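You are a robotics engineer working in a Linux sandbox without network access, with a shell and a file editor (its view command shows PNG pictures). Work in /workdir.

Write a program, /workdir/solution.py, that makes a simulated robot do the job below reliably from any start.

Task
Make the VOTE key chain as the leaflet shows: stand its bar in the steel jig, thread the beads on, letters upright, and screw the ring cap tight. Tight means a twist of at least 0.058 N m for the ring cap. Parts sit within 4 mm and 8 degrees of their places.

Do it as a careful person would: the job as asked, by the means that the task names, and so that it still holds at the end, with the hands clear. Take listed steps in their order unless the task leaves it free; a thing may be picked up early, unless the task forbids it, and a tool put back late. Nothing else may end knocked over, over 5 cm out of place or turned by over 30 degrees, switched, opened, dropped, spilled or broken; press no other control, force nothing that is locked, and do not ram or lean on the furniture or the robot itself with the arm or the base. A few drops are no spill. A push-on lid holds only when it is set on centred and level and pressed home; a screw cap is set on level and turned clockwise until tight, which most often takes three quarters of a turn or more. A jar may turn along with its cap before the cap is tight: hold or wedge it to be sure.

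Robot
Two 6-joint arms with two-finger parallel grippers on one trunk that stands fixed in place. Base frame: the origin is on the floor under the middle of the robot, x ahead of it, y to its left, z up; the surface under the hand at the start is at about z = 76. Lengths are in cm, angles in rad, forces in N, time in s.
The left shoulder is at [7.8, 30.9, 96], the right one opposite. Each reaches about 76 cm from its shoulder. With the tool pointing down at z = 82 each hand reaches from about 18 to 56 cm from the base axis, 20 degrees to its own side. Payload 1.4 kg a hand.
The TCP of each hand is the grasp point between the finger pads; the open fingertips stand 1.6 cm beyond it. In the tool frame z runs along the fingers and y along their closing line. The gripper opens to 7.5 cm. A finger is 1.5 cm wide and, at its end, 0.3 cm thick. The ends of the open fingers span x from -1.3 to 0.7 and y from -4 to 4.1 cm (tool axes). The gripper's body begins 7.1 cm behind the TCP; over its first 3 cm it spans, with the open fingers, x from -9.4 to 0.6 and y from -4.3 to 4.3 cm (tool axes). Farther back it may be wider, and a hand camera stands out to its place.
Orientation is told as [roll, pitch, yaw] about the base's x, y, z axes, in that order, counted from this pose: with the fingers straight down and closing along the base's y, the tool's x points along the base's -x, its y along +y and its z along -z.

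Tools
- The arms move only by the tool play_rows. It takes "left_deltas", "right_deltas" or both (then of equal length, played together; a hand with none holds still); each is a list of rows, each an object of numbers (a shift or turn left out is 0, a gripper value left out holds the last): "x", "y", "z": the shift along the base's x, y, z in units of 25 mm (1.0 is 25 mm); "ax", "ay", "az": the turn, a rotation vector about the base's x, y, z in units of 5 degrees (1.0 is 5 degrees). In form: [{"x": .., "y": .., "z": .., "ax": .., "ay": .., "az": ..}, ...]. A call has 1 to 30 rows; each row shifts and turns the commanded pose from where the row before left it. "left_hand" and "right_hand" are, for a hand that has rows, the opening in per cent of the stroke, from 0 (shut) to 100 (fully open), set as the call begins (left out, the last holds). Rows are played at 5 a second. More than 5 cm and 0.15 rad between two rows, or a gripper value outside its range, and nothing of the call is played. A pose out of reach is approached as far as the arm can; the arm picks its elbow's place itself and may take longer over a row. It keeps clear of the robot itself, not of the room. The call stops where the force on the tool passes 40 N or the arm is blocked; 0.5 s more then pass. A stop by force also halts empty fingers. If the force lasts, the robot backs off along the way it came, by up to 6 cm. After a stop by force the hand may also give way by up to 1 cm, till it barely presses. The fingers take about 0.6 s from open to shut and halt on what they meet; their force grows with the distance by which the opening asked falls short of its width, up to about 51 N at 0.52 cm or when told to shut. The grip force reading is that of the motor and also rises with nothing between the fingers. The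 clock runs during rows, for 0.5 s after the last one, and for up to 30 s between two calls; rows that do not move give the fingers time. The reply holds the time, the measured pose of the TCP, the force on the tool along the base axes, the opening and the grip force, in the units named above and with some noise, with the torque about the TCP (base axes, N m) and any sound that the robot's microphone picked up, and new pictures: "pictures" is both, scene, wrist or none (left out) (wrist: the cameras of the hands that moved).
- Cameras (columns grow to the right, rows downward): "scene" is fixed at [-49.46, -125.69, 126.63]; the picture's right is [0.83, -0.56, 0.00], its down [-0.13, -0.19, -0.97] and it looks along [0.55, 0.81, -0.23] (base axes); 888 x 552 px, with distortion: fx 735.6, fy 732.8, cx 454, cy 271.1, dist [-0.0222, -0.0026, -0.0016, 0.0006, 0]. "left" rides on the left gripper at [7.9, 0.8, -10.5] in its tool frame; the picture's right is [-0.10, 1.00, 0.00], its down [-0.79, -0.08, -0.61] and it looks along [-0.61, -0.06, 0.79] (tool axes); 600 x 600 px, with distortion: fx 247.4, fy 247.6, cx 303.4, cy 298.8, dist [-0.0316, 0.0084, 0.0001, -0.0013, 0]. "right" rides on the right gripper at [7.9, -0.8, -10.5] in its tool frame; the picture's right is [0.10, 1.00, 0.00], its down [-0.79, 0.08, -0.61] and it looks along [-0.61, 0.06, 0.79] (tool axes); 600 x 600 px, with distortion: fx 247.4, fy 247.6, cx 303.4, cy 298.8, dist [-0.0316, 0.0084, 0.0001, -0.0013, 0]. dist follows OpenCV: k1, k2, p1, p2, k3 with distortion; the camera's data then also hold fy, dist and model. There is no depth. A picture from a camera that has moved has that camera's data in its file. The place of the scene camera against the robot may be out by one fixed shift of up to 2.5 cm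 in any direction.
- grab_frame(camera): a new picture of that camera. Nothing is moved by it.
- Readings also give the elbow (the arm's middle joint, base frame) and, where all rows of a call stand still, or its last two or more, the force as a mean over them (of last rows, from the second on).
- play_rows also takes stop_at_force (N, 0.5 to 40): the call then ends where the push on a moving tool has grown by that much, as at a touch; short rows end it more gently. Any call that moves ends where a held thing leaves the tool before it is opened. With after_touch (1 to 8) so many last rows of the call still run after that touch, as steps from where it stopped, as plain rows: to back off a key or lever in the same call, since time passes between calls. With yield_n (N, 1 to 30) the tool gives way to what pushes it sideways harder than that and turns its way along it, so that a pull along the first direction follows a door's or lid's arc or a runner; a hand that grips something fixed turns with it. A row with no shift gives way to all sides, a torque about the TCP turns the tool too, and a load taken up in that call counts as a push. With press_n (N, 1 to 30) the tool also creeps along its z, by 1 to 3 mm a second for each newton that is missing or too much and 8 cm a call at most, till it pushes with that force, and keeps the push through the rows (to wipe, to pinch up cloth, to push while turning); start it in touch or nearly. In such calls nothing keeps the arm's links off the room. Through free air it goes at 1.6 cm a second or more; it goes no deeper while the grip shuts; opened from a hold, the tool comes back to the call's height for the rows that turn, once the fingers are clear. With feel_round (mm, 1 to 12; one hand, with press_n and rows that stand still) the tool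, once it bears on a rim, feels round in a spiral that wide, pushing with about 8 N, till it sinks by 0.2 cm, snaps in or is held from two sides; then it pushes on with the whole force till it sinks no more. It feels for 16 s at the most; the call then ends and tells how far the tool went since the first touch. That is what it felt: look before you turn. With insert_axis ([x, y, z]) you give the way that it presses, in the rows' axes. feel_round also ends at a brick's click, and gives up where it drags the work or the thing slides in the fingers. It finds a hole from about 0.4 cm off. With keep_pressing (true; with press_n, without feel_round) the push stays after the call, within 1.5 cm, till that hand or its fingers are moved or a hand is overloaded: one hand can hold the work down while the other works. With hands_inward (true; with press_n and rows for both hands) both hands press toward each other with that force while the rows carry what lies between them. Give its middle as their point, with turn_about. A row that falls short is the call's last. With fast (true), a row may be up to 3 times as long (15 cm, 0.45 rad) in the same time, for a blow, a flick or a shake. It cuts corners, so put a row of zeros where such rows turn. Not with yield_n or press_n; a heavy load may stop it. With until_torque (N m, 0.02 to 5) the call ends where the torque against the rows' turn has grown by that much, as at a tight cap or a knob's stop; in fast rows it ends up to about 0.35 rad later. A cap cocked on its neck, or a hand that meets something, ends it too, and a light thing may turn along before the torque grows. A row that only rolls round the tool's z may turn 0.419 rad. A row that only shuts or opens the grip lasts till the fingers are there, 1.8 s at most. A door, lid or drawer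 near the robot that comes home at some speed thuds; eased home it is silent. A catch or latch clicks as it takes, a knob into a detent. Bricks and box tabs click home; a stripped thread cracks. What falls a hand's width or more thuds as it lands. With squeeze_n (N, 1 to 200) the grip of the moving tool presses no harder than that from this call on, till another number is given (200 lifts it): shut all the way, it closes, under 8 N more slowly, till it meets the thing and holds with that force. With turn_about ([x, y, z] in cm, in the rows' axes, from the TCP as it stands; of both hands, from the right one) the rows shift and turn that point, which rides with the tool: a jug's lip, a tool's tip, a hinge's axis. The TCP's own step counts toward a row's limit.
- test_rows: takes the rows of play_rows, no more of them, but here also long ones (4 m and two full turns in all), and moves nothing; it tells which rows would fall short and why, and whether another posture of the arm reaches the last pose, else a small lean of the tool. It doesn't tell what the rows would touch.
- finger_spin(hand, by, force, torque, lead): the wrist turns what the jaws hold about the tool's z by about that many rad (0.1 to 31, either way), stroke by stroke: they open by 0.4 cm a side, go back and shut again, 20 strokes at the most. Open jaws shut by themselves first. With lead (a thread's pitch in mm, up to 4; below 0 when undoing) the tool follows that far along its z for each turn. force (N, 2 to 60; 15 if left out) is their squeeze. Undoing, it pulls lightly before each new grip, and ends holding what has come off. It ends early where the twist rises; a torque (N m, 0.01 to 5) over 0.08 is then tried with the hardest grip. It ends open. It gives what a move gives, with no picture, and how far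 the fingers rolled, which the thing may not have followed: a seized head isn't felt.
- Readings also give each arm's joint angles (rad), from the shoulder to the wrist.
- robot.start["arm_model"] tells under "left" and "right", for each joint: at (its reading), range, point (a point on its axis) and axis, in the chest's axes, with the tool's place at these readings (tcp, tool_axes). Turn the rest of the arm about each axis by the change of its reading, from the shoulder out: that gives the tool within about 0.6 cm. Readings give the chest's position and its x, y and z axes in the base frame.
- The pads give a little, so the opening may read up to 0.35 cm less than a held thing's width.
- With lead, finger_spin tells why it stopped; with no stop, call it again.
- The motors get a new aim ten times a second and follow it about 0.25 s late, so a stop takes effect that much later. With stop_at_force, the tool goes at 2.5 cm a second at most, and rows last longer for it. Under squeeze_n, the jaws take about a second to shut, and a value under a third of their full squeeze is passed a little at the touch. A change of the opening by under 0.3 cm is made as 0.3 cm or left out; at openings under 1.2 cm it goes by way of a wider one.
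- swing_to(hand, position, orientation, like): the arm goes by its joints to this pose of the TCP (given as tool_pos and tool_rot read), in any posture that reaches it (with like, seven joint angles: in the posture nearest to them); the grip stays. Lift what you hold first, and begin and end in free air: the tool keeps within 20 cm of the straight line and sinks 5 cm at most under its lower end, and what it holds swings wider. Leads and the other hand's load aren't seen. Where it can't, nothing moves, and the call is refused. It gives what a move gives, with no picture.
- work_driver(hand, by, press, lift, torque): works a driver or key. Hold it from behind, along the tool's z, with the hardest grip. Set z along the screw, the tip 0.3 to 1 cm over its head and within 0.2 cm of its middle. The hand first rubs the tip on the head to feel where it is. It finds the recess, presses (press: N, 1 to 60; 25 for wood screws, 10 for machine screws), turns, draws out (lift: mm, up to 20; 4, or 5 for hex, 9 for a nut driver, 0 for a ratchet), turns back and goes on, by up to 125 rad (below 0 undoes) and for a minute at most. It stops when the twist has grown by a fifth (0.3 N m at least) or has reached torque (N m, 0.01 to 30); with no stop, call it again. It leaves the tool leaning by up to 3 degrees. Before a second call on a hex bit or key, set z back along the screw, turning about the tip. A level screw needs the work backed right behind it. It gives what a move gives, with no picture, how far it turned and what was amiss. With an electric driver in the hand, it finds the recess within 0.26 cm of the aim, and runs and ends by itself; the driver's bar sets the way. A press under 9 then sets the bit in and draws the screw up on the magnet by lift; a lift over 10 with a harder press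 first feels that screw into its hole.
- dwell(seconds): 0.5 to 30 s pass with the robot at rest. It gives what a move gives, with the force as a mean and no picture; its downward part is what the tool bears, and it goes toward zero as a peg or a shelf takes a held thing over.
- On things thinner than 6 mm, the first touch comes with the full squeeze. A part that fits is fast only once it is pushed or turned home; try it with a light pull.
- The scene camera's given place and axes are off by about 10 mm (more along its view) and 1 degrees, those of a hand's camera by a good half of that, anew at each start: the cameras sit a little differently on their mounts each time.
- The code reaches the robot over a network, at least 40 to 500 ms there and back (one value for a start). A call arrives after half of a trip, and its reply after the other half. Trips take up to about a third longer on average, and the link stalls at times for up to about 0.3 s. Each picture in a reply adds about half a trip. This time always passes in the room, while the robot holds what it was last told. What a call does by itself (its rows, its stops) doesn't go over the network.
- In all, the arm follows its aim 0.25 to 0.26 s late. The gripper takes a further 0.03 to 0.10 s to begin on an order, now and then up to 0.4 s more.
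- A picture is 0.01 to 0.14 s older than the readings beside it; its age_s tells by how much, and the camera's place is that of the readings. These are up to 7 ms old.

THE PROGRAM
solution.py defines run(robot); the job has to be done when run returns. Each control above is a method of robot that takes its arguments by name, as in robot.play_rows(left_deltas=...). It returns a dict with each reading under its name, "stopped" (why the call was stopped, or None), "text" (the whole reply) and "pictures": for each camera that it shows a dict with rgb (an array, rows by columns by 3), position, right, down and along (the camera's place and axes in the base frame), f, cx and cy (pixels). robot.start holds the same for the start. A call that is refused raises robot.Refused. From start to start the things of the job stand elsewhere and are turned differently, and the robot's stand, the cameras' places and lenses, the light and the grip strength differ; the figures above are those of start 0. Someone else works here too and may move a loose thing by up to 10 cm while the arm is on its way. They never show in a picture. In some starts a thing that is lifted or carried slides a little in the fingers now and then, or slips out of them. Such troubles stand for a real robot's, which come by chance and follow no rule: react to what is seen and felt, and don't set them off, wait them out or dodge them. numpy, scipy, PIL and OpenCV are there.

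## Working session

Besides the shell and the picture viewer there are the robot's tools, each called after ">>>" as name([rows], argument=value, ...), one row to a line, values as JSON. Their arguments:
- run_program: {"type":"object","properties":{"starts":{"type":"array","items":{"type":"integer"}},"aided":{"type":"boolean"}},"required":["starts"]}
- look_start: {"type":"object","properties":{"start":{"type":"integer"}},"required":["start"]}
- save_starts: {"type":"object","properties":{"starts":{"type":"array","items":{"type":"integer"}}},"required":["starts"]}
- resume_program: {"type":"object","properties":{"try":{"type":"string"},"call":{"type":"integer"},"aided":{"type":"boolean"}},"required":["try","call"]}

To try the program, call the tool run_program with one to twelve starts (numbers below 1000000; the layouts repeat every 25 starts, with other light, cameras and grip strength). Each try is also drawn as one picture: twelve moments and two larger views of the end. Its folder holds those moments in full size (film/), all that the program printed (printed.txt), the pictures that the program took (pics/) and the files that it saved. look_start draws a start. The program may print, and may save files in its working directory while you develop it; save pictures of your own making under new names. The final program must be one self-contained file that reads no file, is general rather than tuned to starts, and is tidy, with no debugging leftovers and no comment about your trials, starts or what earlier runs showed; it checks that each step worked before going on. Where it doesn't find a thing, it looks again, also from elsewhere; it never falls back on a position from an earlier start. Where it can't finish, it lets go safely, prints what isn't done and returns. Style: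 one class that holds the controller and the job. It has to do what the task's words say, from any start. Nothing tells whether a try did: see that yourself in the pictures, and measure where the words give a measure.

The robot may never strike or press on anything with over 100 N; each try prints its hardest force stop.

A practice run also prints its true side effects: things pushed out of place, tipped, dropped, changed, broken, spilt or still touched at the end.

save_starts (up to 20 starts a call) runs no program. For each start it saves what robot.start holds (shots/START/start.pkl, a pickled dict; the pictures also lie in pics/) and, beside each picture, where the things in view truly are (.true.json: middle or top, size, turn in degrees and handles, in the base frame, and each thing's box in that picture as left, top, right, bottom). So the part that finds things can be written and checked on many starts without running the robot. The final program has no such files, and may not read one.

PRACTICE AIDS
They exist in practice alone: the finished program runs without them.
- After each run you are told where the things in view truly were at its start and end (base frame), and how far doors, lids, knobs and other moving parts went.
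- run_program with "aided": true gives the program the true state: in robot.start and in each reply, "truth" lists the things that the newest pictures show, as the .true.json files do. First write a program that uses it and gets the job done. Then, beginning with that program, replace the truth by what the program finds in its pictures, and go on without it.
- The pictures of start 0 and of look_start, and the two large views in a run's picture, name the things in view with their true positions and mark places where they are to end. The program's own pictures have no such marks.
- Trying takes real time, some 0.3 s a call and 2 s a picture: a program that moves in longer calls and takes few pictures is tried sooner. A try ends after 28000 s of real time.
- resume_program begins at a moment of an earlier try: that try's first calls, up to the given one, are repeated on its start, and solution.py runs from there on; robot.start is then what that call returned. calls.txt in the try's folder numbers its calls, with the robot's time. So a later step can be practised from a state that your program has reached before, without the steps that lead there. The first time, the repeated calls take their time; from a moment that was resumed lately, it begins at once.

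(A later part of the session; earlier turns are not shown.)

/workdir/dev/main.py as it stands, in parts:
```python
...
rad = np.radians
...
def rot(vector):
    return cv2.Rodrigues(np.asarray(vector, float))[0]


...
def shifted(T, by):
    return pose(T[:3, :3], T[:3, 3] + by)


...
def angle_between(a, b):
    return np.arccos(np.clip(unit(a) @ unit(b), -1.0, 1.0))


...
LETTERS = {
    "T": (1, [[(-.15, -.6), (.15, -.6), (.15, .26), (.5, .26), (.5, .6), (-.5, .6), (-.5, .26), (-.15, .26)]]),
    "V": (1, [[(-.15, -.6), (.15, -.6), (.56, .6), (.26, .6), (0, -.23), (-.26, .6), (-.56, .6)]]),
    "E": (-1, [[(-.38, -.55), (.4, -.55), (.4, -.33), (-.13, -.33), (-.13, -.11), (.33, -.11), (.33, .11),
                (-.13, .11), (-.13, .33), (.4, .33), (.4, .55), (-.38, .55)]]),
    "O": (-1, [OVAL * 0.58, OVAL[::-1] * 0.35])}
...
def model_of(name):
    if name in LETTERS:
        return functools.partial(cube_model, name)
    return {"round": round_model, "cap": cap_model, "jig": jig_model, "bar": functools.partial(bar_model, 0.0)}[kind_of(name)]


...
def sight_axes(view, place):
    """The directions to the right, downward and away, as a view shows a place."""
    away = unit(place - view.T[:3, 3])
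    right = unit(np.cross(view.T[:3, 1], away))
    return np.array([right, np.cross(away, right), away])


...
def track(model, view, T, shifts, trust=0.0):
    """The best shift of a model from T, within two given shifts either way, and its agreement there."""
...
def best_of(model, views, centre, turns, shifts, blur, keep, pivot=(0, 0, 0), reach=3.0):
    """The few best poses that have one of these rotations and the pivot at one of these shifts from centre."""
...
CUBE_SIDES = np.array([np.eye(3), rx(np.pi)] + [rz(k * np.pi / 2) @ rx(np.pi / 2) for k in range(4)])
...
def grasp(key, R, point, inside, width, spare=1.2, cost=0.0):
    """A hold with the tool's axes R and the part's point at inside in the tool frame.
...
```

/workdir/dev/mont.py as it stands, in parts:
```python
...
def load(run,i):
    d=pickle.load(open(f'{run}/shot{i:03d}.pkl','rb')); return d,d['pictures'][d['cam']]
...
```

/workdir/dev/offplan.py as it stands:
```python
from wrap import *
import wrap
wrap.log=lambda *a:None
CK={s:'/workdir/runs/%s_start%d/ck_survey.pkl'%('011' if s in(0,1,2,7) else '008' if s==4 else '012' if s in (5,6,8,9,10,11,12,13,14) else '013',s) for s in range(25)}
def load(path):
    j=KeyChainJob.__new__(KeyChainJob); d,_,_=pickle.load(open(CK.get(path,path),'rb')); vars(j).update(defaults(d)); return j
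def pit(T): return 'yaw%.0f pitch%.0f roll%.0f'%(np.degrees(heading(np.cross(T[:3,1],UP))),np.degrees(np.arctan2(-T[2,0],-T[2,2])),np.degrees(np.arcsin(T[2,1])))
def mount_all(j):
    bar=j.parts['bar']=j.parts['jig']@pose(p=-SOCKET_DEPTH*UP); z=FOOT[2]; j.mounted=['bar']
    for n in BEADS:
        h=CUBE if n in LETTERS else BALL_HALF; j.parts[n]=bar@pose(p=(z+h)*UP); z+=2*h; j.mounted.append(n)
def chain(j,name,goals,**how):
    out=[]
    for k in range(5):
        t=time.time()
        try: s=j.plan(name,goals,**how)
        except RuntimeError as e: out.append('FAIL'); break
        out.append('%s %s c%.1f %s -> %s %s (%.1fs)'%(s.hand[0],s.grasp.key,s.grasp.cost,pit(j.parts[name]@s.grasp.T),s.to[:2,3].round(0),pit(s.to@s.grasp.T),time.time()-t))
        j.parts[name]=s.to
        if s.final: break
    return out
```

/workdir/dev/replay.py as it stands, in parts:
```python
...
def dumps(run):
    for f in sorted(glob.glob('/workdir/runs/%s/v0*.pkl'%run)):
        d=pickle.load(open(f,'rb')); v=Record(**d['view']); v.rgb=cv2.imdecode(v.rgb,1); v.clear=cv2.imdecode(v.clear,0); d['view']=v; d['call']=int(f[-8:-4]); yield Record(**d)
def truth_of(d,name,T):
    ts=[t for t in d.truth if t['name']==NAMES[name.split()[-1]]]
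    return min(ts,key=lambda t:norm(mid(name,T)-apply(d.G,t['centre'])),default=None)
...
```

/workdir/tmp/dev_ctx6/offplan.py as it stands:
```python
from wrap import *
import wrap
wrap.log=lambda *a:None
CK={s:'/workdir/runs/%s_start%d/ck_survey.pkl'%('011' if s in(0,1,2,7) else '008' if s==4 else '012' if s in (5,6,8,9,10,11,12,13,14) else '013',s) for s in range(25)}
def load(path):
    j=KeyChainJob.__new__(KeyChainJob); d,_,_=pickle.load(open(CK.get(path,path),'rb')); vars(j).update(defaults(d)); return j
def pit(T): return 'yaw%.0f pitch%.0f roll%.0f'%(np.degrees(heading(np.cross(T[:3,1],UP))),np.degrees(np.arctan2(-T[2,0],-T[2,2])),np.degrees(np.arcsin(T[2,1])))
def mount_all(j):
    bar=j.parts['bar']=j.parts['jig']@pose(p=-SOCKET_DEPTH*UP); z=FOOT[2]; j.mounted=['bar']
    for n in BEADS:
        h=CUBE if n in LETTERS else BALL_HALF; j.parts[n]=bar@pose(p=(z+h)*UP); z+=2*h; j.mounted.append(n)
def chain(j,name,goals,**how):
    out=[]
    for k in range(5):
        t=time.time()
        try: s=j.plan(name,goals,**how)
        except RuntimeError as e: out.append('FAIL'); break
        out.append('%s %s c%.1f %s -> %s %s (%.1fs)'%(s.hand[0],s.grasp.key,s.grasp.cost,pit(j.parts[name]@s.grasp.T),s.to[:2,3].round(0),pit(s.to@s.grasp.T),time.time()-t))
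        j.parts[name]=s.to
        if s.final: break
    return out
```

```bash
cd /workdir; cat dev/replay.py | head -60; cat dev/fake.py | head -90; cat dev/fakeall.sh
```

```text
# rebuilds a run's first survey from its pictures (cached in tmp/map_RUN.pkl) and loads its dumped views
from offplan import *
import json,wrap as W
def pic(run,name):
    f='/workdir/runs/%s/pics/%s'%(run,name); d=json.load(open(f+'.json')); d['rgb']=cv2.imread(f+'.png')[:,:,::-1].copy(); return d
def rebuild(run):
    c='/workdir/tmp/map_%s.pkl'%run
    if os.path.exists(c):
        j=KeyChainJob.__new__(KeyChainJob); vars(j).update(pickle.load(open(c,'rb'))); return j
    ck=glob.glob('/workdir/runs/%s/ck_survey0_*.pkl'%run)[0]; j=load(ck); n=int(ck.split('_')[-1][:-4]); old=j.board; G=j.G
    views=[]
    for f in sorted(glob.glob('/workdir/runs/%s/pics/*.json'%run)):
        name=os.path.basename(f)[:-5]; k,h=name.split('_')[:2]
        if 0<int(k)<=n+1 and h in HANDS:
            p=pic(run,name); q=joints_for(camera_pose(p)@inv(j.mount[h]),h)
            views.append(Record(hand=h,rgb=p['rgb'],lens=j.lens[h],q=q,mount=j.mount[h],T=j.tool_at(h,q)@j.eye(h),clear=hand_mask(j.lens[h],j.eye(h),7.5,j.size)))
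    j.high,j.views,j.pairs=views[:14],[],[]
    j.take_in(views,(4,3,2,1.5,1,0.7,0.5,0.5))
    D=old@inv(j.board); j.level=D@j.level; j.shift_views(D); j.board=old
    pickle.dump(vars(j),open(c,'wb')); return j
def dumps(run):
    for f in sorted(glob.glob('/workdir/runs/%s/v0*.pkl'%run)):
        d=pickle.load(open(f,'rb')); v=Record(**d['view']); v.rgb=cv2.imdecode(v.rgb,1); v.clear=cv2.imdecode(v.clear,0); d['view']=v; d['call']=int(f[-8:-4]); yield Record(**d)
def truth_of(d,name,T):
    ts=[t for t in d.truth if t['name']==NAMES[name.split()[-1]]]
    return min(ts,key=lambda t:norm(mid(name,T)-apply(d.G,t['centre'])),default=None)
def views_between(run,j,a,b,widths=(7.5,)):
    views=[]; calls=[int(l.split()[0]) for l in open('/workdir/runs/%s/calls.txt'%run) if 'grab_frame' in l]
    fs=[f for f in sorted(glob.glob('/workdir/runs/%s/pics/*.json'%run),key=lambda f:int(os.path.basename(f).split('_')[0])) if not os.path.basename(f).startswith('000')]
    for k,f in zip(calls[-len(fs):],fs):
        name=os.path.basename(f)[:-5]; h=name.split('_')[1]
        if a<k<=b and h in HANDS:
            p=pic(run,name); q=joints_for(camera_pose(p)@inv(j.mount[h]),h); j.bias[h]=np.zeros(3)
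            m=np.minimum.reduce([hand_mask(j.lens[h],j.eye(h),w,j.size) for w in widths])
            views.append(Record(hand=h,rgb=p['rgb'],lens=j.lens[h],q=q,mount=j.mount[h],T=j.tool_at(h,q)@j.eye(h),clear=m))
    return views
def last_ck(run,call):
    return max((f for f in glob.glob('/workdir/runs/%s/ck_*.pkl'%run) if int(f.split('_')[-1][:-4])<=call),key=lambda f:int(f.split('_')[-1][:-4]))
def sheet(views,model,T,half,c=None,out='/workdir/tmp/a.jpg',n=220):
    ims=[draw(v,model,T,half,n,c) for v in views]
    while len(ims)%6 and len(ims)>6: ims.append(ims[0]*0)
    cv2.imwrite(out,np.vstack([np.hstack(ims[i:i+6]) for i in range(0,len(ims),6)])[:,:,::-1])
# kinematic dry run of the whole job (no pictures): fake.py LAYOUT.. [-v] [-m SEED moves the jig]
from offplan import *
import wrap as W, copy
V='-v' in sys.argv
class Fake:
    class Refused(Exception): pass
    def __init__(s,j): s.j=j; s.T={h:reading_pose(j.reply,h) for h in HANDS}; s.w={h:j.width(h) for h in HANDS}; s.calls=s.rows=0; s.minslack=9; s.turn=0; s.gap=9
    def play_rows(s,**k):
        s.calls+=1; stopped=None; j=s.j
        n=max(len(k.get(h+'_deltas',[])) for h in HANDS); s.rows+=n
        for h in HANDS:
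            for r in k.get(h+'_deltas',[]):
                st=np.array([r[a] for a in('ax','ay','az','x','y','z')])*np.repeat([rad(5),2.5],3)
                assert norm(st[:3])<=0.15 and norm(st[3:])<=5,('row',st)
                if 'until_torque' in k:
                    if s.turn>=rad(1400): stopped='torque'; break
                    s.turn-=st[2]
                s.T[h]=nudged(s.T[h],st); q=joints_for(s.T[h],h)
                sl=-1 if q is None else min((q-JOINT_LOW).min(),(JOINT_HIGH-q).min()); s.minslack=min(s.minslack,sl); s.gap=min(s.gap,body_gap(q,h) if q is not None else 9)
            if h+'_hand' in k:
                s.w[h]=k[h+'_hand']*STROKE/100
                if s.w[h]==0: s.w[h]=s.next_width-0.05
        r={'stopped':stopped,'text':''}
        for h in HANDS:
            r[h+'_tool_pos']=s.T[h][:3,3]; r[h+'_tool_rot']=Rotation.from_matrix(s.T[h][:3,:3]@DOWN).as_euler('xyz'); r[h+'_width']=s.w[h]
        return r
J=KeyChainJob; OUT=[]
J.snap=lambda s,h:Record(T=s.tool(h)@s.eye(h),hand=h)
J.confirm=lambda s,n,h,w=0:True
J.sight_load=lambda s,h,m,w:None
def see_load(s,h,strict=True): s.parts[s.load[h].name]=s.held_pose(h)
J.see_load=see_load
def find_again(s,n):
    if len(s.inspect(s.parts[n][:3,3],3))<3: OUT.append('fewviews')
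J.find_again=find_again
M.turn_seen=lambda m,v,T:(OUT.append('fewviews') if len(v)<3 else None) or 0.0
J.pushes_aside=lambda *a:False
def check_seated(s,n,v): s.mounted=ORDER[:ORDER.index(n)+1]; return True
J.check_seated=check_seated
_th=J.take_hold
def th(s,n,h,o,*a):
    s.robot.next_width=o.width
    if o.key[0][:4]!='ring' or n not in s.mounted: OUT.append('%s:%s%s%s'%(n.replace(' round','R'),h[0],'' if not V else ' %s %s'%(o.key,pit(s.parts[n]@o.T)),'' if not o.cost else '(c%.1f)'%o.cost))
    else: OUT.append('|' if o.key[0]=='ring flat' else '/')
    return _th(s,n,h,o,*a)
J.take_hold=th
_po=J.post_observer
def po(s,h,t,w):
    r=_po(s,h,t,w); l=s.load[h]
    d=(w[2]@l.T)[2,3]-s.seat(l.name,w[2]@l.T)[2,3]
    OUT.append('[p%.0f%s%s%s]'%(np.degrees(np.arctan2(-w[2][2,0],-w[2][2,2])),' drop%.1f'%d if d>0.3 else '','' if r else ' NOOBS',' '+pit(w[2]) if V else '')); return r
J.post_observer=po
_wd=J.withdraw
def wd(s,h,length=4.0):
    a=s.tool(h); _wd(s,h,length); b=s.tool(h)
    g=min(s.room(h,shifted(a,(b-a)[:3,3]*f),s.width(h),s.obstacles()) for f in np.linspace(0,1,17))
    if g<-0.02: OUT.append('WD%.2f'%g)
J.withdraw=wd
def dry(j):
    del OUT[:]; j.robot=f=Fake(j); j.command=dict(f.T); j.survey=lambda:None; t=time.time()
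    try: j.work(); j.stand_clear(); res='ok'
    except RuntimeError as e:
        res='FAIL %s'%e
        if V: res+=" @"+">".join(f.name for f in traceback.extract_tb(e.__traceback__) if f.name not in("g","dry"))
    return '%s %s calls%d rows%d slack%.2f body%.1f %.0fs'%(res,' '.join(OUT).replace('| ','|').replace('/ ','/'),f.calls,f.rows,f.minslack,f.gap,time.time()-t)
if __name__=='__main__':
    for a in sys.argv[1:]:
        if a[0]=='-': continue
        j=load(int(a))
        if a=='21': j.parts['O']=pose(p=[55.7,3.0,77.65])
        print(a,dry(j),flush=True)
cd /workdir/dev; (../py fake.py $(seq 0 2 24) "$@" > ../tmp/f0.txt 2>&1 & ../py fake.py $(seq 1 2 23) "$@" > ../tmp/f1.txt 2>&1; wait); sort -n ../tmp/f0.txt ../tmp/f1.txt
```

```bash
cd /workdir; cat > dev/inhand.py <<'E'
# in-hand orientation test on dumped own views of held cubes
from replay import *
def rival(model,view,T,axis):
    right,down,_=sight_axes(view,T[:3,3])
    turns=[R for a in rad(np.arange(-30,46,15)) for R in rot(a*axis)@T[:3,:3]@CUBE_SIDES if angle_between(R[:,2],T[:3,2])>rad(25)]
    shifts=np.array([a*right+b*down for a in(-0.1,0,0.1) for b in np.arange(-0.6,0.61,0.1)])
    return max((track(model,view,R,np.array([0.2*right,0.2*down]))[1],k,R) for k,R in enumerate(best_of(model,[view],T[:3,3],turns,shifts,0.1,2)))
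for run in sys.argv[1:]:
    seen=set(); out=[]
    for d in dumps(run):
        v=d.view; l=d.load[v.hand]
        if l is None or l.name not in LETTERS or (l.name,l.grasp.key,d.call//25) in seen: continue
        seen.add((l.name,l.grasp.key,d.call//25)); T=d.tools[v.hand]@l.T; model=model_of(l.name)
        right,down,_=sight_axes(v,T[:3,3]); sh,s=track(model,v,T,np.array([0.25*right,0.8*down]),0.05); T=shifted(T,sh); t0=time.time()
        s2,_,R=rival(model,v,T,d.tools[v.hand][:3,1]); t=truth_of(d,l.name,T)
        bad=t is not None and abs(t['tilt']-np.degrees(np.arccos(T[2,2])))>20 and abs(180-t['tilt']-np.degrees(np.arccos(T[2,2])))>20*(l.name=='O')
        out.append('%s%d %.2f/%.2f/%d%s'%(l.name,d.call,s,s2,np.degrees(angle_between(R[:3,2],T[:3,2])),' BAD'*int(bad)))
    print(run,' | '.join(out),'%.2fs'%(time.time()-t0),flush=True)
E
(./py dev/inhand.py 035_start46 035_start41 034_start25 034_start26 034_start27 034_start33 034_start44 034_start45 030_start0 030_start10 030_start12 > tmp/i0.txt 2>&1 & ./py dev/inhand.py 033_start13 033_start15 033_start17 033_start22 033_start23 033_start24 032_start4 032_start5 032_start7 032_start9 032_start11 032_start14 > tmp/i1.txt 2>&1; wait); cat tmp/i0.txt tmp/i1.txt
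```

```text
035_start46 E138 0.43/0.39/30 | T176 0.35/0.63/90 BAD | T200 0.31/0.56/90 BAD | T289 0.51/0.52/89 BAD | T300 0.44/0.54/89 BAD | T393 0.47/0.51/90 BAD | T412 0.53/0.48/30 | O447 0.55/0.51/149 | O451 0.62/0.62/179 | V489 0.28/0.32/179 | V572 0.34/0.33/179 | V576 0.45/0.37/179 | V596 0.62/0.36/89 | V600 0.54/0.41/90 1.20s
035_start41 E140 0.45/0.38/30 | E150 0.45/0.36/179 | T175 0.53/0.41/164 | T275 0.63/0.44/179 | O375 0.56/0.52/30 | V406 0.49/0.40/134 1.24s
034_start25 E126 0.56/0.54/30 | T156 0.57/0.43/30 | O186 0.56/0.57/179 | V214 0.62/0.39/45 0.89s
034_start26 E135 0.52/0.48/30 | E159 0.52/0.50/30 | T191 0.50/0.42/179 | T201 0.59/0.41/164 | O230 0.47/0.45/179 | V261 0.57/0.56/30 1.39s
034_start27 E126 0.45/0.37/30 | T186 0.24/0.36/90 | T213 0.47/0.39/30 | T226 0.52/0.45/30 | O251 0.39/0.42/90 | V283 0.50/0.45/30 1.50s
034_start33 E217 0.51/0.44/179 | T249 0.64/0.52/179 | T252 0.65/0.45/179 | T276 0.51/0.43/30 | O306 0.42/0.38/30 | O329 0.47/0.47/164 | V363 0.53/0.41/119 2.00s
034_start44 E143 0.56/0.62/30 | E150 0.60/0.72/30 | T177 0.63/0.64/30 | O211 0.62/0.62/90 | V264 0.65/0.56/30 1.08s
034_start45 E137 0.43/0.38/75 | T165 0.53/0.45/30 | O193 0.41/0.47/90 | V225 0.63/0.53/30 1.47s
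030_start0 E135 0.52/0.50/30 | T157 0.60/0.46/30 | O191 0.52/0.53/179 | V215 0.60/0.45/30 0.61s
030_start10 E127 0.68/0.51/164 | T157 0.35/0.33/104 | T180 0.60/0.46/179 | O204 0.52/0.55/90 | O228 0.49/0.41/90 | V252 0.60/0.41/104 | V276 0.65/0.45/60 1.57s
030_start12 E129 0.44/0.36/149 | E151 0.51/0.37/179 | T180 0.53/0.51/30 | O209 0.55/0.56/90 | V234 0.60/0.49/30 1.62s
033_start13 E129 0.54/0.42/30 | T163 0.58/0.55/30 | O194 0.54/0.44/149 | O220 0.51/0.52/90 | O228 0.33/0.27/104 | V257 0.64/0.48/104 1.37s
033_start15 E130 0.44/0.40/30 | E150 0.44/0.40/30 | E260 0.45/0.38/179 | E282 0.49/0.33/90 | T315 0.51/0.49/164 | T325 0.59/0.45/179 | O352 0.55/0.57/90 | V386 0.58/0.54/30 1.76s
033_start17 E156 0.50/0.50/30 | T187 0.58/0.45/164 | O245 0.57/0.58/90 | O268 0.52/0.64/90 | O275 0.53/0.71/164 | V305 0.61/0.57/30 1.53s
033_start22 E137 0.53/0.46/30 | T169 0.53/0.54/30 | T176 0.59/0.58/30 | O202 0.36/0.34/164 | O225 0.59/0.59/179 | V255 0.57/0.48/30 1.39s
033_start23 E137 0.51/0.44/75 | T168 0.46/0.40/179 | O198 0.55/0.57/149 | O201 0.49/0.51/30 | O221 0.55/0.63/90 | O225 0.53/0.57/90 | V281 0.66/0.53/75 1.99s
033_start24 E197 0.45/0.40/30 | E201 0.40/0.34/30 | T228 0.52/0.44/30 | O256 0.53/0.46/90 | O282 0.43/0.39/30 | V314 0.54/0.43/30 1.76s
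032_start4 E213 0.48/0.38/30 | T242 0.66/0.51/179 | O274 0.50/0.53/164 | O278 0.62/0.64/164 | V300 0.63/0.51/104 1.65s
032_start5 E128 0.43/0.42/30 | E226 0.52/0.51/30 | T255 0.61/0.54/30 | O276 0.30/0.33/90 | O299 0.62/0.63/179 | O303 0.59/0.59/179 | V326 0.70/0.56/30 1.18s
032_start7 E134 0.58/0.47/30 | T170 0.61/0.39/179 | T194 0.66/0.42/179 | T201 0.69/0.47/179 | O222 0.50/0.46/90 | O226 0.54/0.55/90 | V250 0.48/0.37/104 1.14s
032_start9 E119 0.58/0.51/30 | E126 0.57/0.47/30 | T156 0.52/0.45/30 | O191 0.59/0.50/164 | O219 0.54/0.46/90 | O226 0.50/0.50/179 | V244 0.63/0.50/30 | V251 0.70/0.54/30 1.15s
032_start11 E134 0.55/0.49/30 | T157 0.63/0.54/30 | T180 0.62/0.46/30 | O212 0.61/0.56/164 | V258 0.54/0.43/30 1.12s
032_start14 E124 0.55/0.44/179 | E128 0.55/0.20/90 | T172 0.65/0.53/30 | T175 0.68/0.56/30 | T202 0.61/0.39/30 | O221 0.33/0.34/104 | O225 0.34/0.28/104 | V253 0.62/0.57/30 1.61s
```

```bash
cd /workdir; wc -l dev/p*.py dev/main.py solution.py; ls runs | tail -20
```

```text
   303 dev/p1.py
   398 dev/p2.py
   193 dev/p2b.py
   204 dev/p3.py
   281 dev/p4.py
   176 dev/p5.py
   201 dev/p6.py
   287 dev/p7.py
    23 dev/pushes.py
  2043 dev/main.py
  2043 solution.py
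  6152 total
033_start13
033_start15
033_start17
033_start22
033_start23
033_start24
034_start25
034_start26
034_start27
034_start33
034_start44
034_start45
035_start28
035_start31
035_start35
035_start37
035_start41
035_start46
036_start153
036_start171
```

```bash
cd /workdir; cat dev/p3.py
```

```text
# ---------------------------------------------------------------- room for the hand

def finger_section(z):
    """A finger's back edge, front edge and thickness at the tool's z."""
    return [np.interp(-z, -FINGER[:, 0], FINGER[:, k]) for k in (1, 2, 3)]


@functools.cache
def hand_shape(hand):
    """Balls (x, y, z, radius, finger) that cover a hand; finger is -1 or 1 for those that ride on one."""
    balls = []
    for z in np.r_[1.6:-0.5:-0.3, -1.0:-6.3:-0.65]:
        back, front, thick = finger_section(z)
        gap = 0.3 if z > -0.9 else 0.7
        for x in np.linspace(back, front, int((front - back) / gap) + 2):
            for y in np.linspace(0, thick, int(thick / 0.9) + 2):
                balls += [(x, side * y, z, 0.0, side) for side in (-1, 1)]
    balls += [(x, y, z, 1.0, 0) for x in np.linspace(-8.8, 0.6, 9) for y in np.linspace(-3.8, 3.8, 7)
              for z in (-7.1, -9.4)]
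    balls += [(-4.4, 0.0, z, 3.6, 0) for z in (-11.5, -13.5, -15.5)]
    balls += [(x, 0.8 * SIDE[hand], -11.5, 0.9, 0) for x in np.arange(0.0, 7.0)]
    balls += [(8.3, 0.8 * SIDE[hand], -11.0, 2.4, 0)]
    return np.array(balls)


def hand_balls(hand, T, width):
    """The centres and radii of balls that cover the hand at T and its forearm."""
    shape = hand_shape(hand)
    centres = apply(T, shape[:, :3] + np.outer(shape[:, 4], [0.0, width / 2, 0.0]))
    q = joints_for(T, hand)
    if q is None:
        return centres, shape[:, 3]
    chain = arm_chain(q, hand)[0]
    arm = np.vstack([np.linspace(chain[1], chain[2], 7), np.linspace(chain[2], chain[3], 3)])
    return np.vstack([centres, arm]), np.r_[shape[:, 3], [4.0] * 7, [4.8] * 3]


def thinned(centres, radii):
    """Fewer balls, for distances that need not be exact."""
    keep = (radii > 0) | (np.arange(len(radii)) % 5 == 0)
    return centres[keep], radii[keep]


def box(T, centre, size):
    return T @ pose(p=centre), np.array(size, float) / 2


def clearance(centres, radii, boxes, least=10.0):
    """The least gap between balls and boxes, up to least."""
    columns = np.ascontiguousarray(centres.T)
    low, high = (columns - radii).min(1), (columns + radii).max(1)
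    middles, reaches = np.array([T[:3, 3] for T, _ in boxes]).reshape(-1, 3), [half @ half for _, half in boxes]
    bounds = norm(middles - np.clip(middles, low, high), axis=1) - np.sqrt(reaches)
    for k in np.argsort(bounds):
        if bounds[k] > max(least, 0.0):
            break
        T, half = boxes[k]
        over = np.abs(T[:3, :3].T @ (columns - T[:3, 3:])) - half[:, None]
        outside = np.sqrt((np.maximum(over, 0.0) ** 2).sum(0))
        least = min(least, (outside + np.minimum(over.max(0), 0.0) - radii).min())
    return least


def is_hidden(place, sight, boxes):
    """Whether one of the boxes stands in front of a place that is seen along this line."""
    return clearance(place - np.outer(np.arange(1.7, 10.0, 0.4), unit(sight)), 0.3, boxes, 0.0) < 0


def body_gap(q, hand):
    """The gap that a hand and its wrist leave to the robot's body at these joint angles, up to 3."""
    T = arm_chain(q, hand)[1]
    if min(apply(T, [WRIST, (8.3, 0.0, -11.0), (0.0, 0.0, 0.0)])[:, 0]) > 26.0:
        return 3.0
    return clearance(*hand_balls(hand, T, STROKE), [box(np.eye(4), *solid) for solid in BODY], 3.0)


def cheapest_way(costs, is_free):
    """The stops that follow stop 0 on the cheapest way to stop 1 over free legs, or None if none is soon found."""
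    free = set()
    for _ in range(300):
        toward, way = csgraph.dijkstra(costs, indices=1, return_predecessors=True)[1], [0]
        while toward[way[-1]] >= 0:
            way.append(toward[way[-1]])
        for leg in zip(way, way[1:]):
            if leg not in free and not is_free(*leg):
                costs[leg] = costs[leg[::-1]] = np.inf
                break
            free.add(leg)
        else:
            return way[1:] or None
    return None


def hand_mask(lens, eye, width, size):
    """1 where a camera, at eye in a gripper's tool frame, sees past that gripper to what it holds."""
    camera, mask = Record(lens=lens, T=eye), np.ones(size, np.uint8)
    solids = [list(itertools.product((-9.4, 1.3), (-4.9, 4.9), (-6.2, -11.0))),
              list(itertools.product((-7.0, -1.5), (-3.2, 3.2), (-9.0, -15.0)))]
    for side in (-1, 1) if abs(eye[1, 3]) < 3 else (np.sign(eye[1, 3]),):
        sections = [list(itertools.product((back, front), (side * width / 2, side * (width / 2 + thick)), (z,)))
                    for z, back, front, thick in np.vstack([FINGER, [-7.6, *FINGER[-1, 1:]]])]
        solids += [a + b for a, b in zip(sections, sections[1:])]
    for corners in solids:
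        if apply(inv(eye), corners)[:, 2].min() > 0.5:
            cv2.fillConvexPoly(mask, cv2.convexHull(np.int32(np.round(project(camera, corners)))), 0)
    return cv2.erode(mask, np.ones((3, 3), np.uint8))


def past_finger(model, T, width, eye):
    """The model of a part that is held at T in the tool frame, without the edges that the nearer finger hides."""
    rows, side = model(eye), np.sign(apply(T, eye)[1])
    finger = [(x, side * (width / 2 + y), min(z, 1.5)) for z, back, front, thick in FINGER[:4]
              for x in (back + 0.15, front - 0.1) for y in (0.0, 0.7 * thick)]
    shadow = ConvexHull(np.vstack([eye, 2 * apply(inv(T), finger) - eye])).equations
    seen = (rows[:, :3] @ shadow[:, :3].T + shadow[:, 3]).max(1) > 0.06
    return np.c_[rows[:, :6], rows[:, 6:] * seen[:, None]]


# ---------------------------------------------------------------- ways to hold and to rest the parts

PITCHES, YAWS = rad(np.arange(-180, 180, 7.5)), rad(np.arange(0, 360, 15))


def hover_for(name):
    """How high over its hold on a part the hand may travel."""
    return HOVER + 3.5 * (name == "bar")


def grasp(key, R, point, inside, width, spare=1.2, cost=0.0):
    """A hold with the tool's axes R and the part's point at inside in the tool frame.

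    Holds that the part's symmetry makes alike have the same key.
    """
    return Record(key=key, T=pose(R, point - R @ inside), point=np.array(point, float), width=width,
                  opening=width + spare, cost=cost)


def clears_ring(option):
    """Whether fingers that hold the cap like this keep off its ring."""
    x, y, z = apply(inv(option.T), circle(RING_HEIGHT * UP, (0, 1, 0), RING, 40)[:, :3]).T
    back, front, _ = finger_section(z)
    return np.max([back - x, x - front, z - FINGER[0, 0], option.width / 2 - np.abs(y)], axis=0).min() > WIRE + 0.08


def cap_grasps():
    """Holds on the cap's barrel, on its ring as it stands, and across the ring's rim as it lies."""
    found = []
    for k, pitch in enumerate(PITCHES):
        if rad(70) < abs(pitch) < rad(130):
            for (j, yaw), (depth, *how) in itertools.product(enumerate(YAWS), ((1.2, 1.2, 0.0), (1.2, 0.6, 0.5), (1.42, 0.6, 2.0))):
                barrel = (grasp(("barrel", k, j % 12), aim(yaw, pitch), height * UP, (0.1, 0.0, depth), 2 * BARREL, *how)
                          for height in (0.6, 0.45, 0.3))
                found += itertools.islice(filter(clears_ring, barrel), 1)
        elif rad(-10) < pitch < rad(50):
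            how = (RING_HEIGHT * UP, (0.0, 0.0, 0.8))
            found += [grasp(("ring flat", k), aim(yaw, pitch), *how, 2 * WIRE, 2.6) for yaw in YAWS[::12]]
            found += [grasp(("ring edges", k), aim(yaw, pitch), *how, 2 * (RING + WIRE), 1.6) for yaw in YAWS[6::12]]
    for key in itertools.product(["rim"], range(-45, 46, 15), (90, 270), (-24, -12, 0, 12, 24, 36)):
        along, yaw, pitch = rad(key[1:])
        inside = (0.05 + np.clip(0.6 * pitch, -0.25, 0.25), 0.0, 1.35)
        for side, (spare, cost) in itertools.product((rz(0.0), rz(np.pi)), ((1.0, 3.0), (0.5, 3.5))):
            R = side @ ry(along) @ rx(np.pi / 2) @ aim(yaw, pitch)
            found.append(grasp(key, R, RING_HEIGHT * UP, inside, 2 * (RING + WIRE), spare, cost))
    return found


@functools.cache
def grasps_for(kind):
    if kind == "cap":
        return cap_grasps()
    found, centre = [], np.zeros(3)
    for k, pitch in enumerate(PITCHES):
        level, across = [aim(yaw, pitch) for yaw in YAWS], [rx(s * np.pi / 2) @ aim(0.0, pitch) for s in (-1, 1)]
        if kind == "cube":
            for depth, spare, cost in ((1.15, 1.2, 0.0), (1.15, 0.6, 0.5), (1.55, 0.8, 0.8), (1.85, 0.6, 1.5)):
                how = (centre, (0.1, 0.0, depth), 2 * CUBE, spare, cost)
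                found += [grasp(("letters", k), R, *how) for R in level[::6]]
                found += [grasp(("holes", s, k % 12), R, *how) for s, R in enumerate(across)]
        elif kind == "round":
            for spare, cost in ((1.2, 0.0), (0.6, 0.5)):
                found += [grasp(("waist", k), R, centre, (0.15, 0.0, 1.2), 2 * BALL, spare, cost) for R in level]
                found += [grasp(("holes",), R, centre, (0.15, 0.0, 1.25), 2 * BALL_HALF, spare, cost) for R in across]
        else:
            found += [grasp(("shaft", k, j % 6), R, 7.0 * UP, (0.0, 0.0, 0.5), 2 * SHAFT, 1.6) for j, R in enumerate(level)]
    return found


def holds_of(name, hands=HANDS, without=()):
    """The pairs of hand and kind of hold that there are for a part."""
    return {(hand, option.key) for hand in hands for option in grasps_for(kind_of(name)) if option.key[0] not in without}


def rests_for(kind):
    """The poses in which a part may be put down, over the origin."""
    if kind == "cube":
        return [pose(rz(yaw) @ side, CUBE * UP) for side in CUBE_SIDES for yaw in YAWS[:6]]
    if kind == "round":
        lying = [pose(rz(yaw) @ CUBE_SIDES[2], BALL * UP) for yaw in YAWS[:12:3]]
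        return lying + [pose(side, BALL_HALF * UP) for side in CUBE_SIDES[:2]]
    if kind == "bar":
        return [pose(rz(yaw)) for yaw in YAWS[:6]]
    return [pose(rz(yaw)) @ pose(rx(rad(tilt)) @ rz(rad(roll)), (0.0, 2.0, height)) for yaw in YAWS[::2]
            for tilt, roll, height in ((98, 0, 0.8), (91, 24, 0.7), (91, -24, 0.7))]
```

```bash
cd /workdir; cat dev/p6.py
```

```text
    # ------------------------------------------------------------ planning

    def effort(self, hand, T, opening, boxes, rise):
        """How awkward it is for a hand to come down onto T from that far over it; None where it can't."""
        slack = self.slack(hand, T)
        if slack < 0.04 or (slack := min(slack, self.slack(hand, shifted(T, rise * UP)))) < 0.04:
            return None
        centres, radii = hand_balls(hand, T, opening)
        if (floor := clearance(centres, radii, boxes[:2])) < -0.2 or (gap := clearance(centres, radii, boxes[2:], 2.0)) < -0.1:
            return None
        low = clearance(centres + 0.5 * UP, radii, boxes[:2])
        grazing = 40 * (max(0.02 - floor, 0.0) + max(0.1 - gap, 0.0))
        pitch = np.arctan2(-T[2, 0], -T[2, 2])
        posture = min(1.5 * (pitch - 0.4) ** 2, 2.0) + 4 * T[2, 1] ** 2
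        return 0.08 / slack + 0.25 / max(gap, 0.1) + 0.3 / max(low, 0.1) + grazing + posture

    def outlook(self, hand, T):
        """How badly both cameras could watch a small part meet the bar's tip, with the hand that holds it at T."""
        sight = -T[:3, :3] @ self.eye(hand)[:3, 3]
        away = abs(wrap(-SIDE[hand] * heading(sight) - rad(65)))
        return 4 * np.clip(away - rad(40), 0.0, 1.0) + 4 * (T[2, 0] > 0.5) if dip(sight) < rad(44) else np.inf

    def holds_at(self, name, T, keys, boxes, rise, plain=True, known=None, watched=False):
        """For each of these pairs of hand and kind of hold, the cost and the grasp that take or leave a part at T best."""
        found, known = {}, {} if known is None else known
        for option in grasps_for(kind_of(name)):
            up = T[2, :3] @ option.T[:3, :3]
            if up[2] > 0.2 or abs(up[1]) > 0.6 or (plain and option.opening < option.width + 0.9):
                continue
            for key in keys.intersection(itertools.product(HANDS, [option.key])):
                tool = shifted(T @ option.T, 0.3 * UP * (plain and option.key[0] == "rim"))
                extra = option.cost + 4.0 * self.setbacks[name, key] + (self.outlook(key[0], tool) if watched else 0.0)
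                if found.get(key, (1e3,))[0] < extra + 2.0:
                    continue
                mark = (key[0], option.opening, (tool[:3].round(2) + 0.0).tobytes())
                if mark not in known:
                    known[mark] = self.effort(key[0], tool, option.opening, boxes, rise)
                if known[mark] is not None and known[mark] + extra < found.get(key, (np.inf,))[0]:
                    found[key] = (known[mark] + extra, option)
        return found

    def spots(self, name):
        """Free places to put a part down: handy for the right hand, for the left, for both, and near the part."""
        reach = norm(corners_of(name), axis=1).max() if name in ("bar", "cap") else 0.0
        places = [np.r_[x, y, TABLE] for x, y, room in self.bare if room >= 2.5 + 0.4 * reach]
        places += [apply(self.board, (x, 0.0, 0.0)) for x in (-6.0, -3.0, 0.2, 3.4, 6.6, 9.8) if reach < 6]
        boxes = self.obstacles([name])
        boxes = boxes[2:5] + boxes[5 + len(PEGS):]
        gaps = np.array([min(clearance(place[None] + UP, 0.0, boxes), 7.0) for place in places])
        places, gaps = np.array(places)[gaps > 2.6 + 0.4 * reach], gaps[gaps > 2.6 + 0.4 * reach]
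        far = {hand: np.abs(norm(places[:, :2] - shoulder(hand)[:2], axis=1) - 35) for hand in HANDS}
        near = norm(places - self.parts[name][:3, 3], axis=1)
        costs = (far["right"] + 0.1 * near, far["left"] + 0.3 * near, np.maximum(*far.values()), far["right"] + near)
        return [places[k] for k in {int(np.argmin(cost - 1.5 * gaps + 4 * self.whim(name, len(gaps)))) for cost in costs}]

    def whim(self, name, count=None):
        """A random cost that makes the choices differ after troubles with a part."""
        return self.random.uniform(0.0, 1.5 * min(self.setbacks[name], 3), count)

    def plan(self, name, goals, top, keys):
        """The next move that brings a part down from the height top to a goal (pose, cost) in one of these holds.

        It names a hand, its grasp, where to take the part and whether that is the goal or a rest on the way.
        """
        boxes, onward, known = self.obstacles([name]), {}, {}
        for T, extra in goals:
            holds = self.holds_at(name, T, keys, boxes, top - T[2, 3], watched=top > TABLE + BAR_LENGTH)
            for key, (cost, option) in holds.items():
                if (cost := cost + extra + self.whim(name)) < onward.get(key, (np.inf,))[0]:
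                    onward[key] = (cost, T, option, True)
        first = {(hand, load.grasp.key): (0.0, load.grasp) for hand, load in self.load.items() if load is not None}
        first = first or self.holds_at(name, self.parts[name], holds_of(name), boxes, hover_for(name), False)

        def best(holds):
            return min([(cost + onward[key][0], key) for key, (cost, _) in holds.items() if key in onward],
                       default=(np.inf, None))

        for useful, enough in ((set(first) | set(onward), 7.5), (holds_of(name), 18.0)):
            if best(first)[0] < enough:
                break
            rests = [shifted(T, spot) for spot in self.spots(name) for T in rests_for(kind_of(name))]
            rests = [(T, self.holds_at(name, T, useful, boxes, hover_for(name), True, known)) for T in rests]
            for T, holds in rests * 3:
                rest_cost = best(holds)[0] + 3.0
                for key, (cost, option) in holds.items():
                    if cost + rest_cost < onward.get(key, (np.inf,))[0]:
                        onward[key] = (cost + rest_cost, T, option, False)
        key = best(first)[1]
        if key is None:
            raise RuntimeError("no way to take the %s" % name)
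        (_, T, there, final), here = onward[key], first[key][1]
        return Record(key=key, grasp=here, to=pose(T[:3, :3] @ there.T[:3, :3] @ here.T[:3, :3].T, T[:3, 3]), final=final)

    # ------------------------------------------------------------ taking and leaving parts

    def holds(self, hand):
        """Whether the fingers stand as wide as their load is."""
        width = self.load[hand].grasp.width
        return max(width - 0.45, 0.3 * width) < self.width(hand) < width + 0.3

    def held_pose(self, hand):
        return self.tool(hand) @ self.load[hand].T

    def carrying(self, hand, T):
        """The tool's pose that has the held part at T."""
        return T @ inv(self.load[hand].T)

    def see_load(self, hand, strict=True):
        """Corrects the held part's place in the hand, where it may have slid, by a new view; gives that view."""
        load, held, view = self.load[hand], self.held_pose(hand), self.snap(hand)
        right, down, _ = sight_axes(view, apply(held, load.grasp.point))
        shift, score = track(model_of(load.name), view, held, np.array([0.25 * right, 0.8 * down]), 0.05)
        if not self.holds(hand) or (strict and score < 0.18):
            raise RuntimeError("the %s isn't in the fingers as it should be" % load.name)
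        self.parts[load.name] = shifted(held, shift * (score >= 0.18))
        load.T = inv(self.tool(hand)) @ self.parts[load.name]
        return view

    def close_in(self, name, hand, goal):
        """Comes down round a part under the eye of the hand's camera; False where it is gone or something is in the way."""
        if not self.confirm(name, hand, 0.7):
            return False
        self.slide(hand, shifted(goal, 2.0 * UP), step=0.7)
        if not self.confirm(name, hand):
            return False
        for again in (False, True, True):
            self.lower(hand, goal, 0.6 if again else 1.6, 0.4, again)
            self.confirm(name, hand, 0.25)
            off = between(self.tool(hand), goal)[3:]
            if norm(off) > 0.7 or (norm(off * [1.0, 1.0, 0.6]) < 0.16 and abs(off @ goal[:3, 1]) < 0.09):
                break
        return norm(off * [1.0, 1.0, 0.7]) < 0.4

    def take_hold(self, name, hand, option, hover, squeeze):
        """Goes to that height over a part, comes down and shuts the fingers on it."""
        # For a hold on the cap with their very tips, the fingers have to go right down to what it lies on.
        by_tips = name == "cap" and apply(inv(option.T), option.point)[2] > 1.3
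        goal = shifted(self.parts[name] @ option.T, -0.12 * by_tips * UP)
        self.travel(hand, shifted(goal, hover * UP), option.opening)
        if self.close_in(name, hand, goal):
            self.grip(hand, 0.0, squeeze_n=TOUCH)
            self.grip(hand, 0.0, squeeze_n=squeeze)
            T = pose(option.T[:3, :3].T, (inv(self.tool(hand)) @ self.parts[name])[:3, 3])
            self.load[hand] = Record(name=name, grasp=option, seated=False, T=shifted(T, [0.0, -apply(T, option.point)[1], 0.0]))
            if self.holds(hand):
                return
            self.load[hand] = None
            self.misses.append(body_of(name, self.parts[name]))
            self.grip(hand, max(option.opening, self.width(hand) + 0.6))
        self.slide(hand, shifted(goal, hover * UP))
        raise RuntimeError("the %s could not be taken where it was" % name)

    def pick(self, name, hand, option):
        self.take_hold(name, hand, option, hover_for(name), LIGHT if option.key[0] == "rim" else SQUEEZE)
        self.slide(hand, shifted(self.tool(hand), 3.0 * UP))
        self.see_load(hand)

    def let_go(self, hand, T):
        """Opens the fingers, leaving their load at T, and draws them off."""
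        load, width = self.load[hand], max(self.load[hand].grasp.width, self.width(hand))
        self.parts[load.name], self.load[hand] = T, None
        if "ring" in load.grasp.key[0]:
            self.grip(hand, load.grasp.opening)
            over = shifted(self.tool(hand), RING_HOVER * UP)
            inward = unit((shoulder(hand) - over[:3, 3]) * [1, 1, 0])
            self.slide(hand, shifted(over, 0.7 * inward * (self.slack(hand, over) < 0.06)))
        else:
            self.grip(hand, width + min(load.grasp.opening - load.grasp.width, 0.9))
            self.withdraw(hand)

    def put_down(self, hand, T):
        """Lowers the held part to T, or as near as the fingertips let it come, and lets go."""
        self.travel(hand, shifted(self.carrying(hand, T), 3.0 * UP))
        self.slide(hand, shifted(self.carrying(hand, T), 1.5 * UP))
        self.see_load(hand, False)
        floor = clearance(*hand_balls(hand, self.carrying(hand, T), self.width(hand)), self.obstacles()[:2], 0.0)
        self.lower(hand, shifted(self.carrying(hand, T), -floor * UP), 1.2)
        self.let_go(hand, T)

    def set_aside(self, hand):
        load = self.load[hand]
        rests = [shifted(T, spot) for spot in self.spots(load.name) for T in rests_for(kind_of(load.name))]
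        goals = [(shifted(T, rise * UP), 10 * rise) for T in rests for rise in (0.0, 0.4, 0.8)]
        self.put_down(hand, self.plan(load.name, goals, TABLE + 5.0, {(hand, load.grasp.key)}).to)

    def fetch(self, name, goals, top, hands=HANDS[:1]):
        """Gets a part into a hand, held so that it can come down onto one of the goals; tells the hand and the goal."""
        for _ in range(6):
            if name not in self.parts:
                raise RuntimeError("the %s is not to be found" % name)
            self.attempt = (name, None)
            step = self.plan(name, goals, top, holds_of(name, hands, ("holes", "rim")))
            hand, self.attempt = step.key[0], (name, step.key)
            if self.load[hand] is None:
                self.pick(name, hand, step.grasp)
            if step.final:
                return hand, step.to
            self.put_down(hand, step.to)
            self.find_again(name)
        raise RuntimeError("the %s could not be turned the right way" % name)
```

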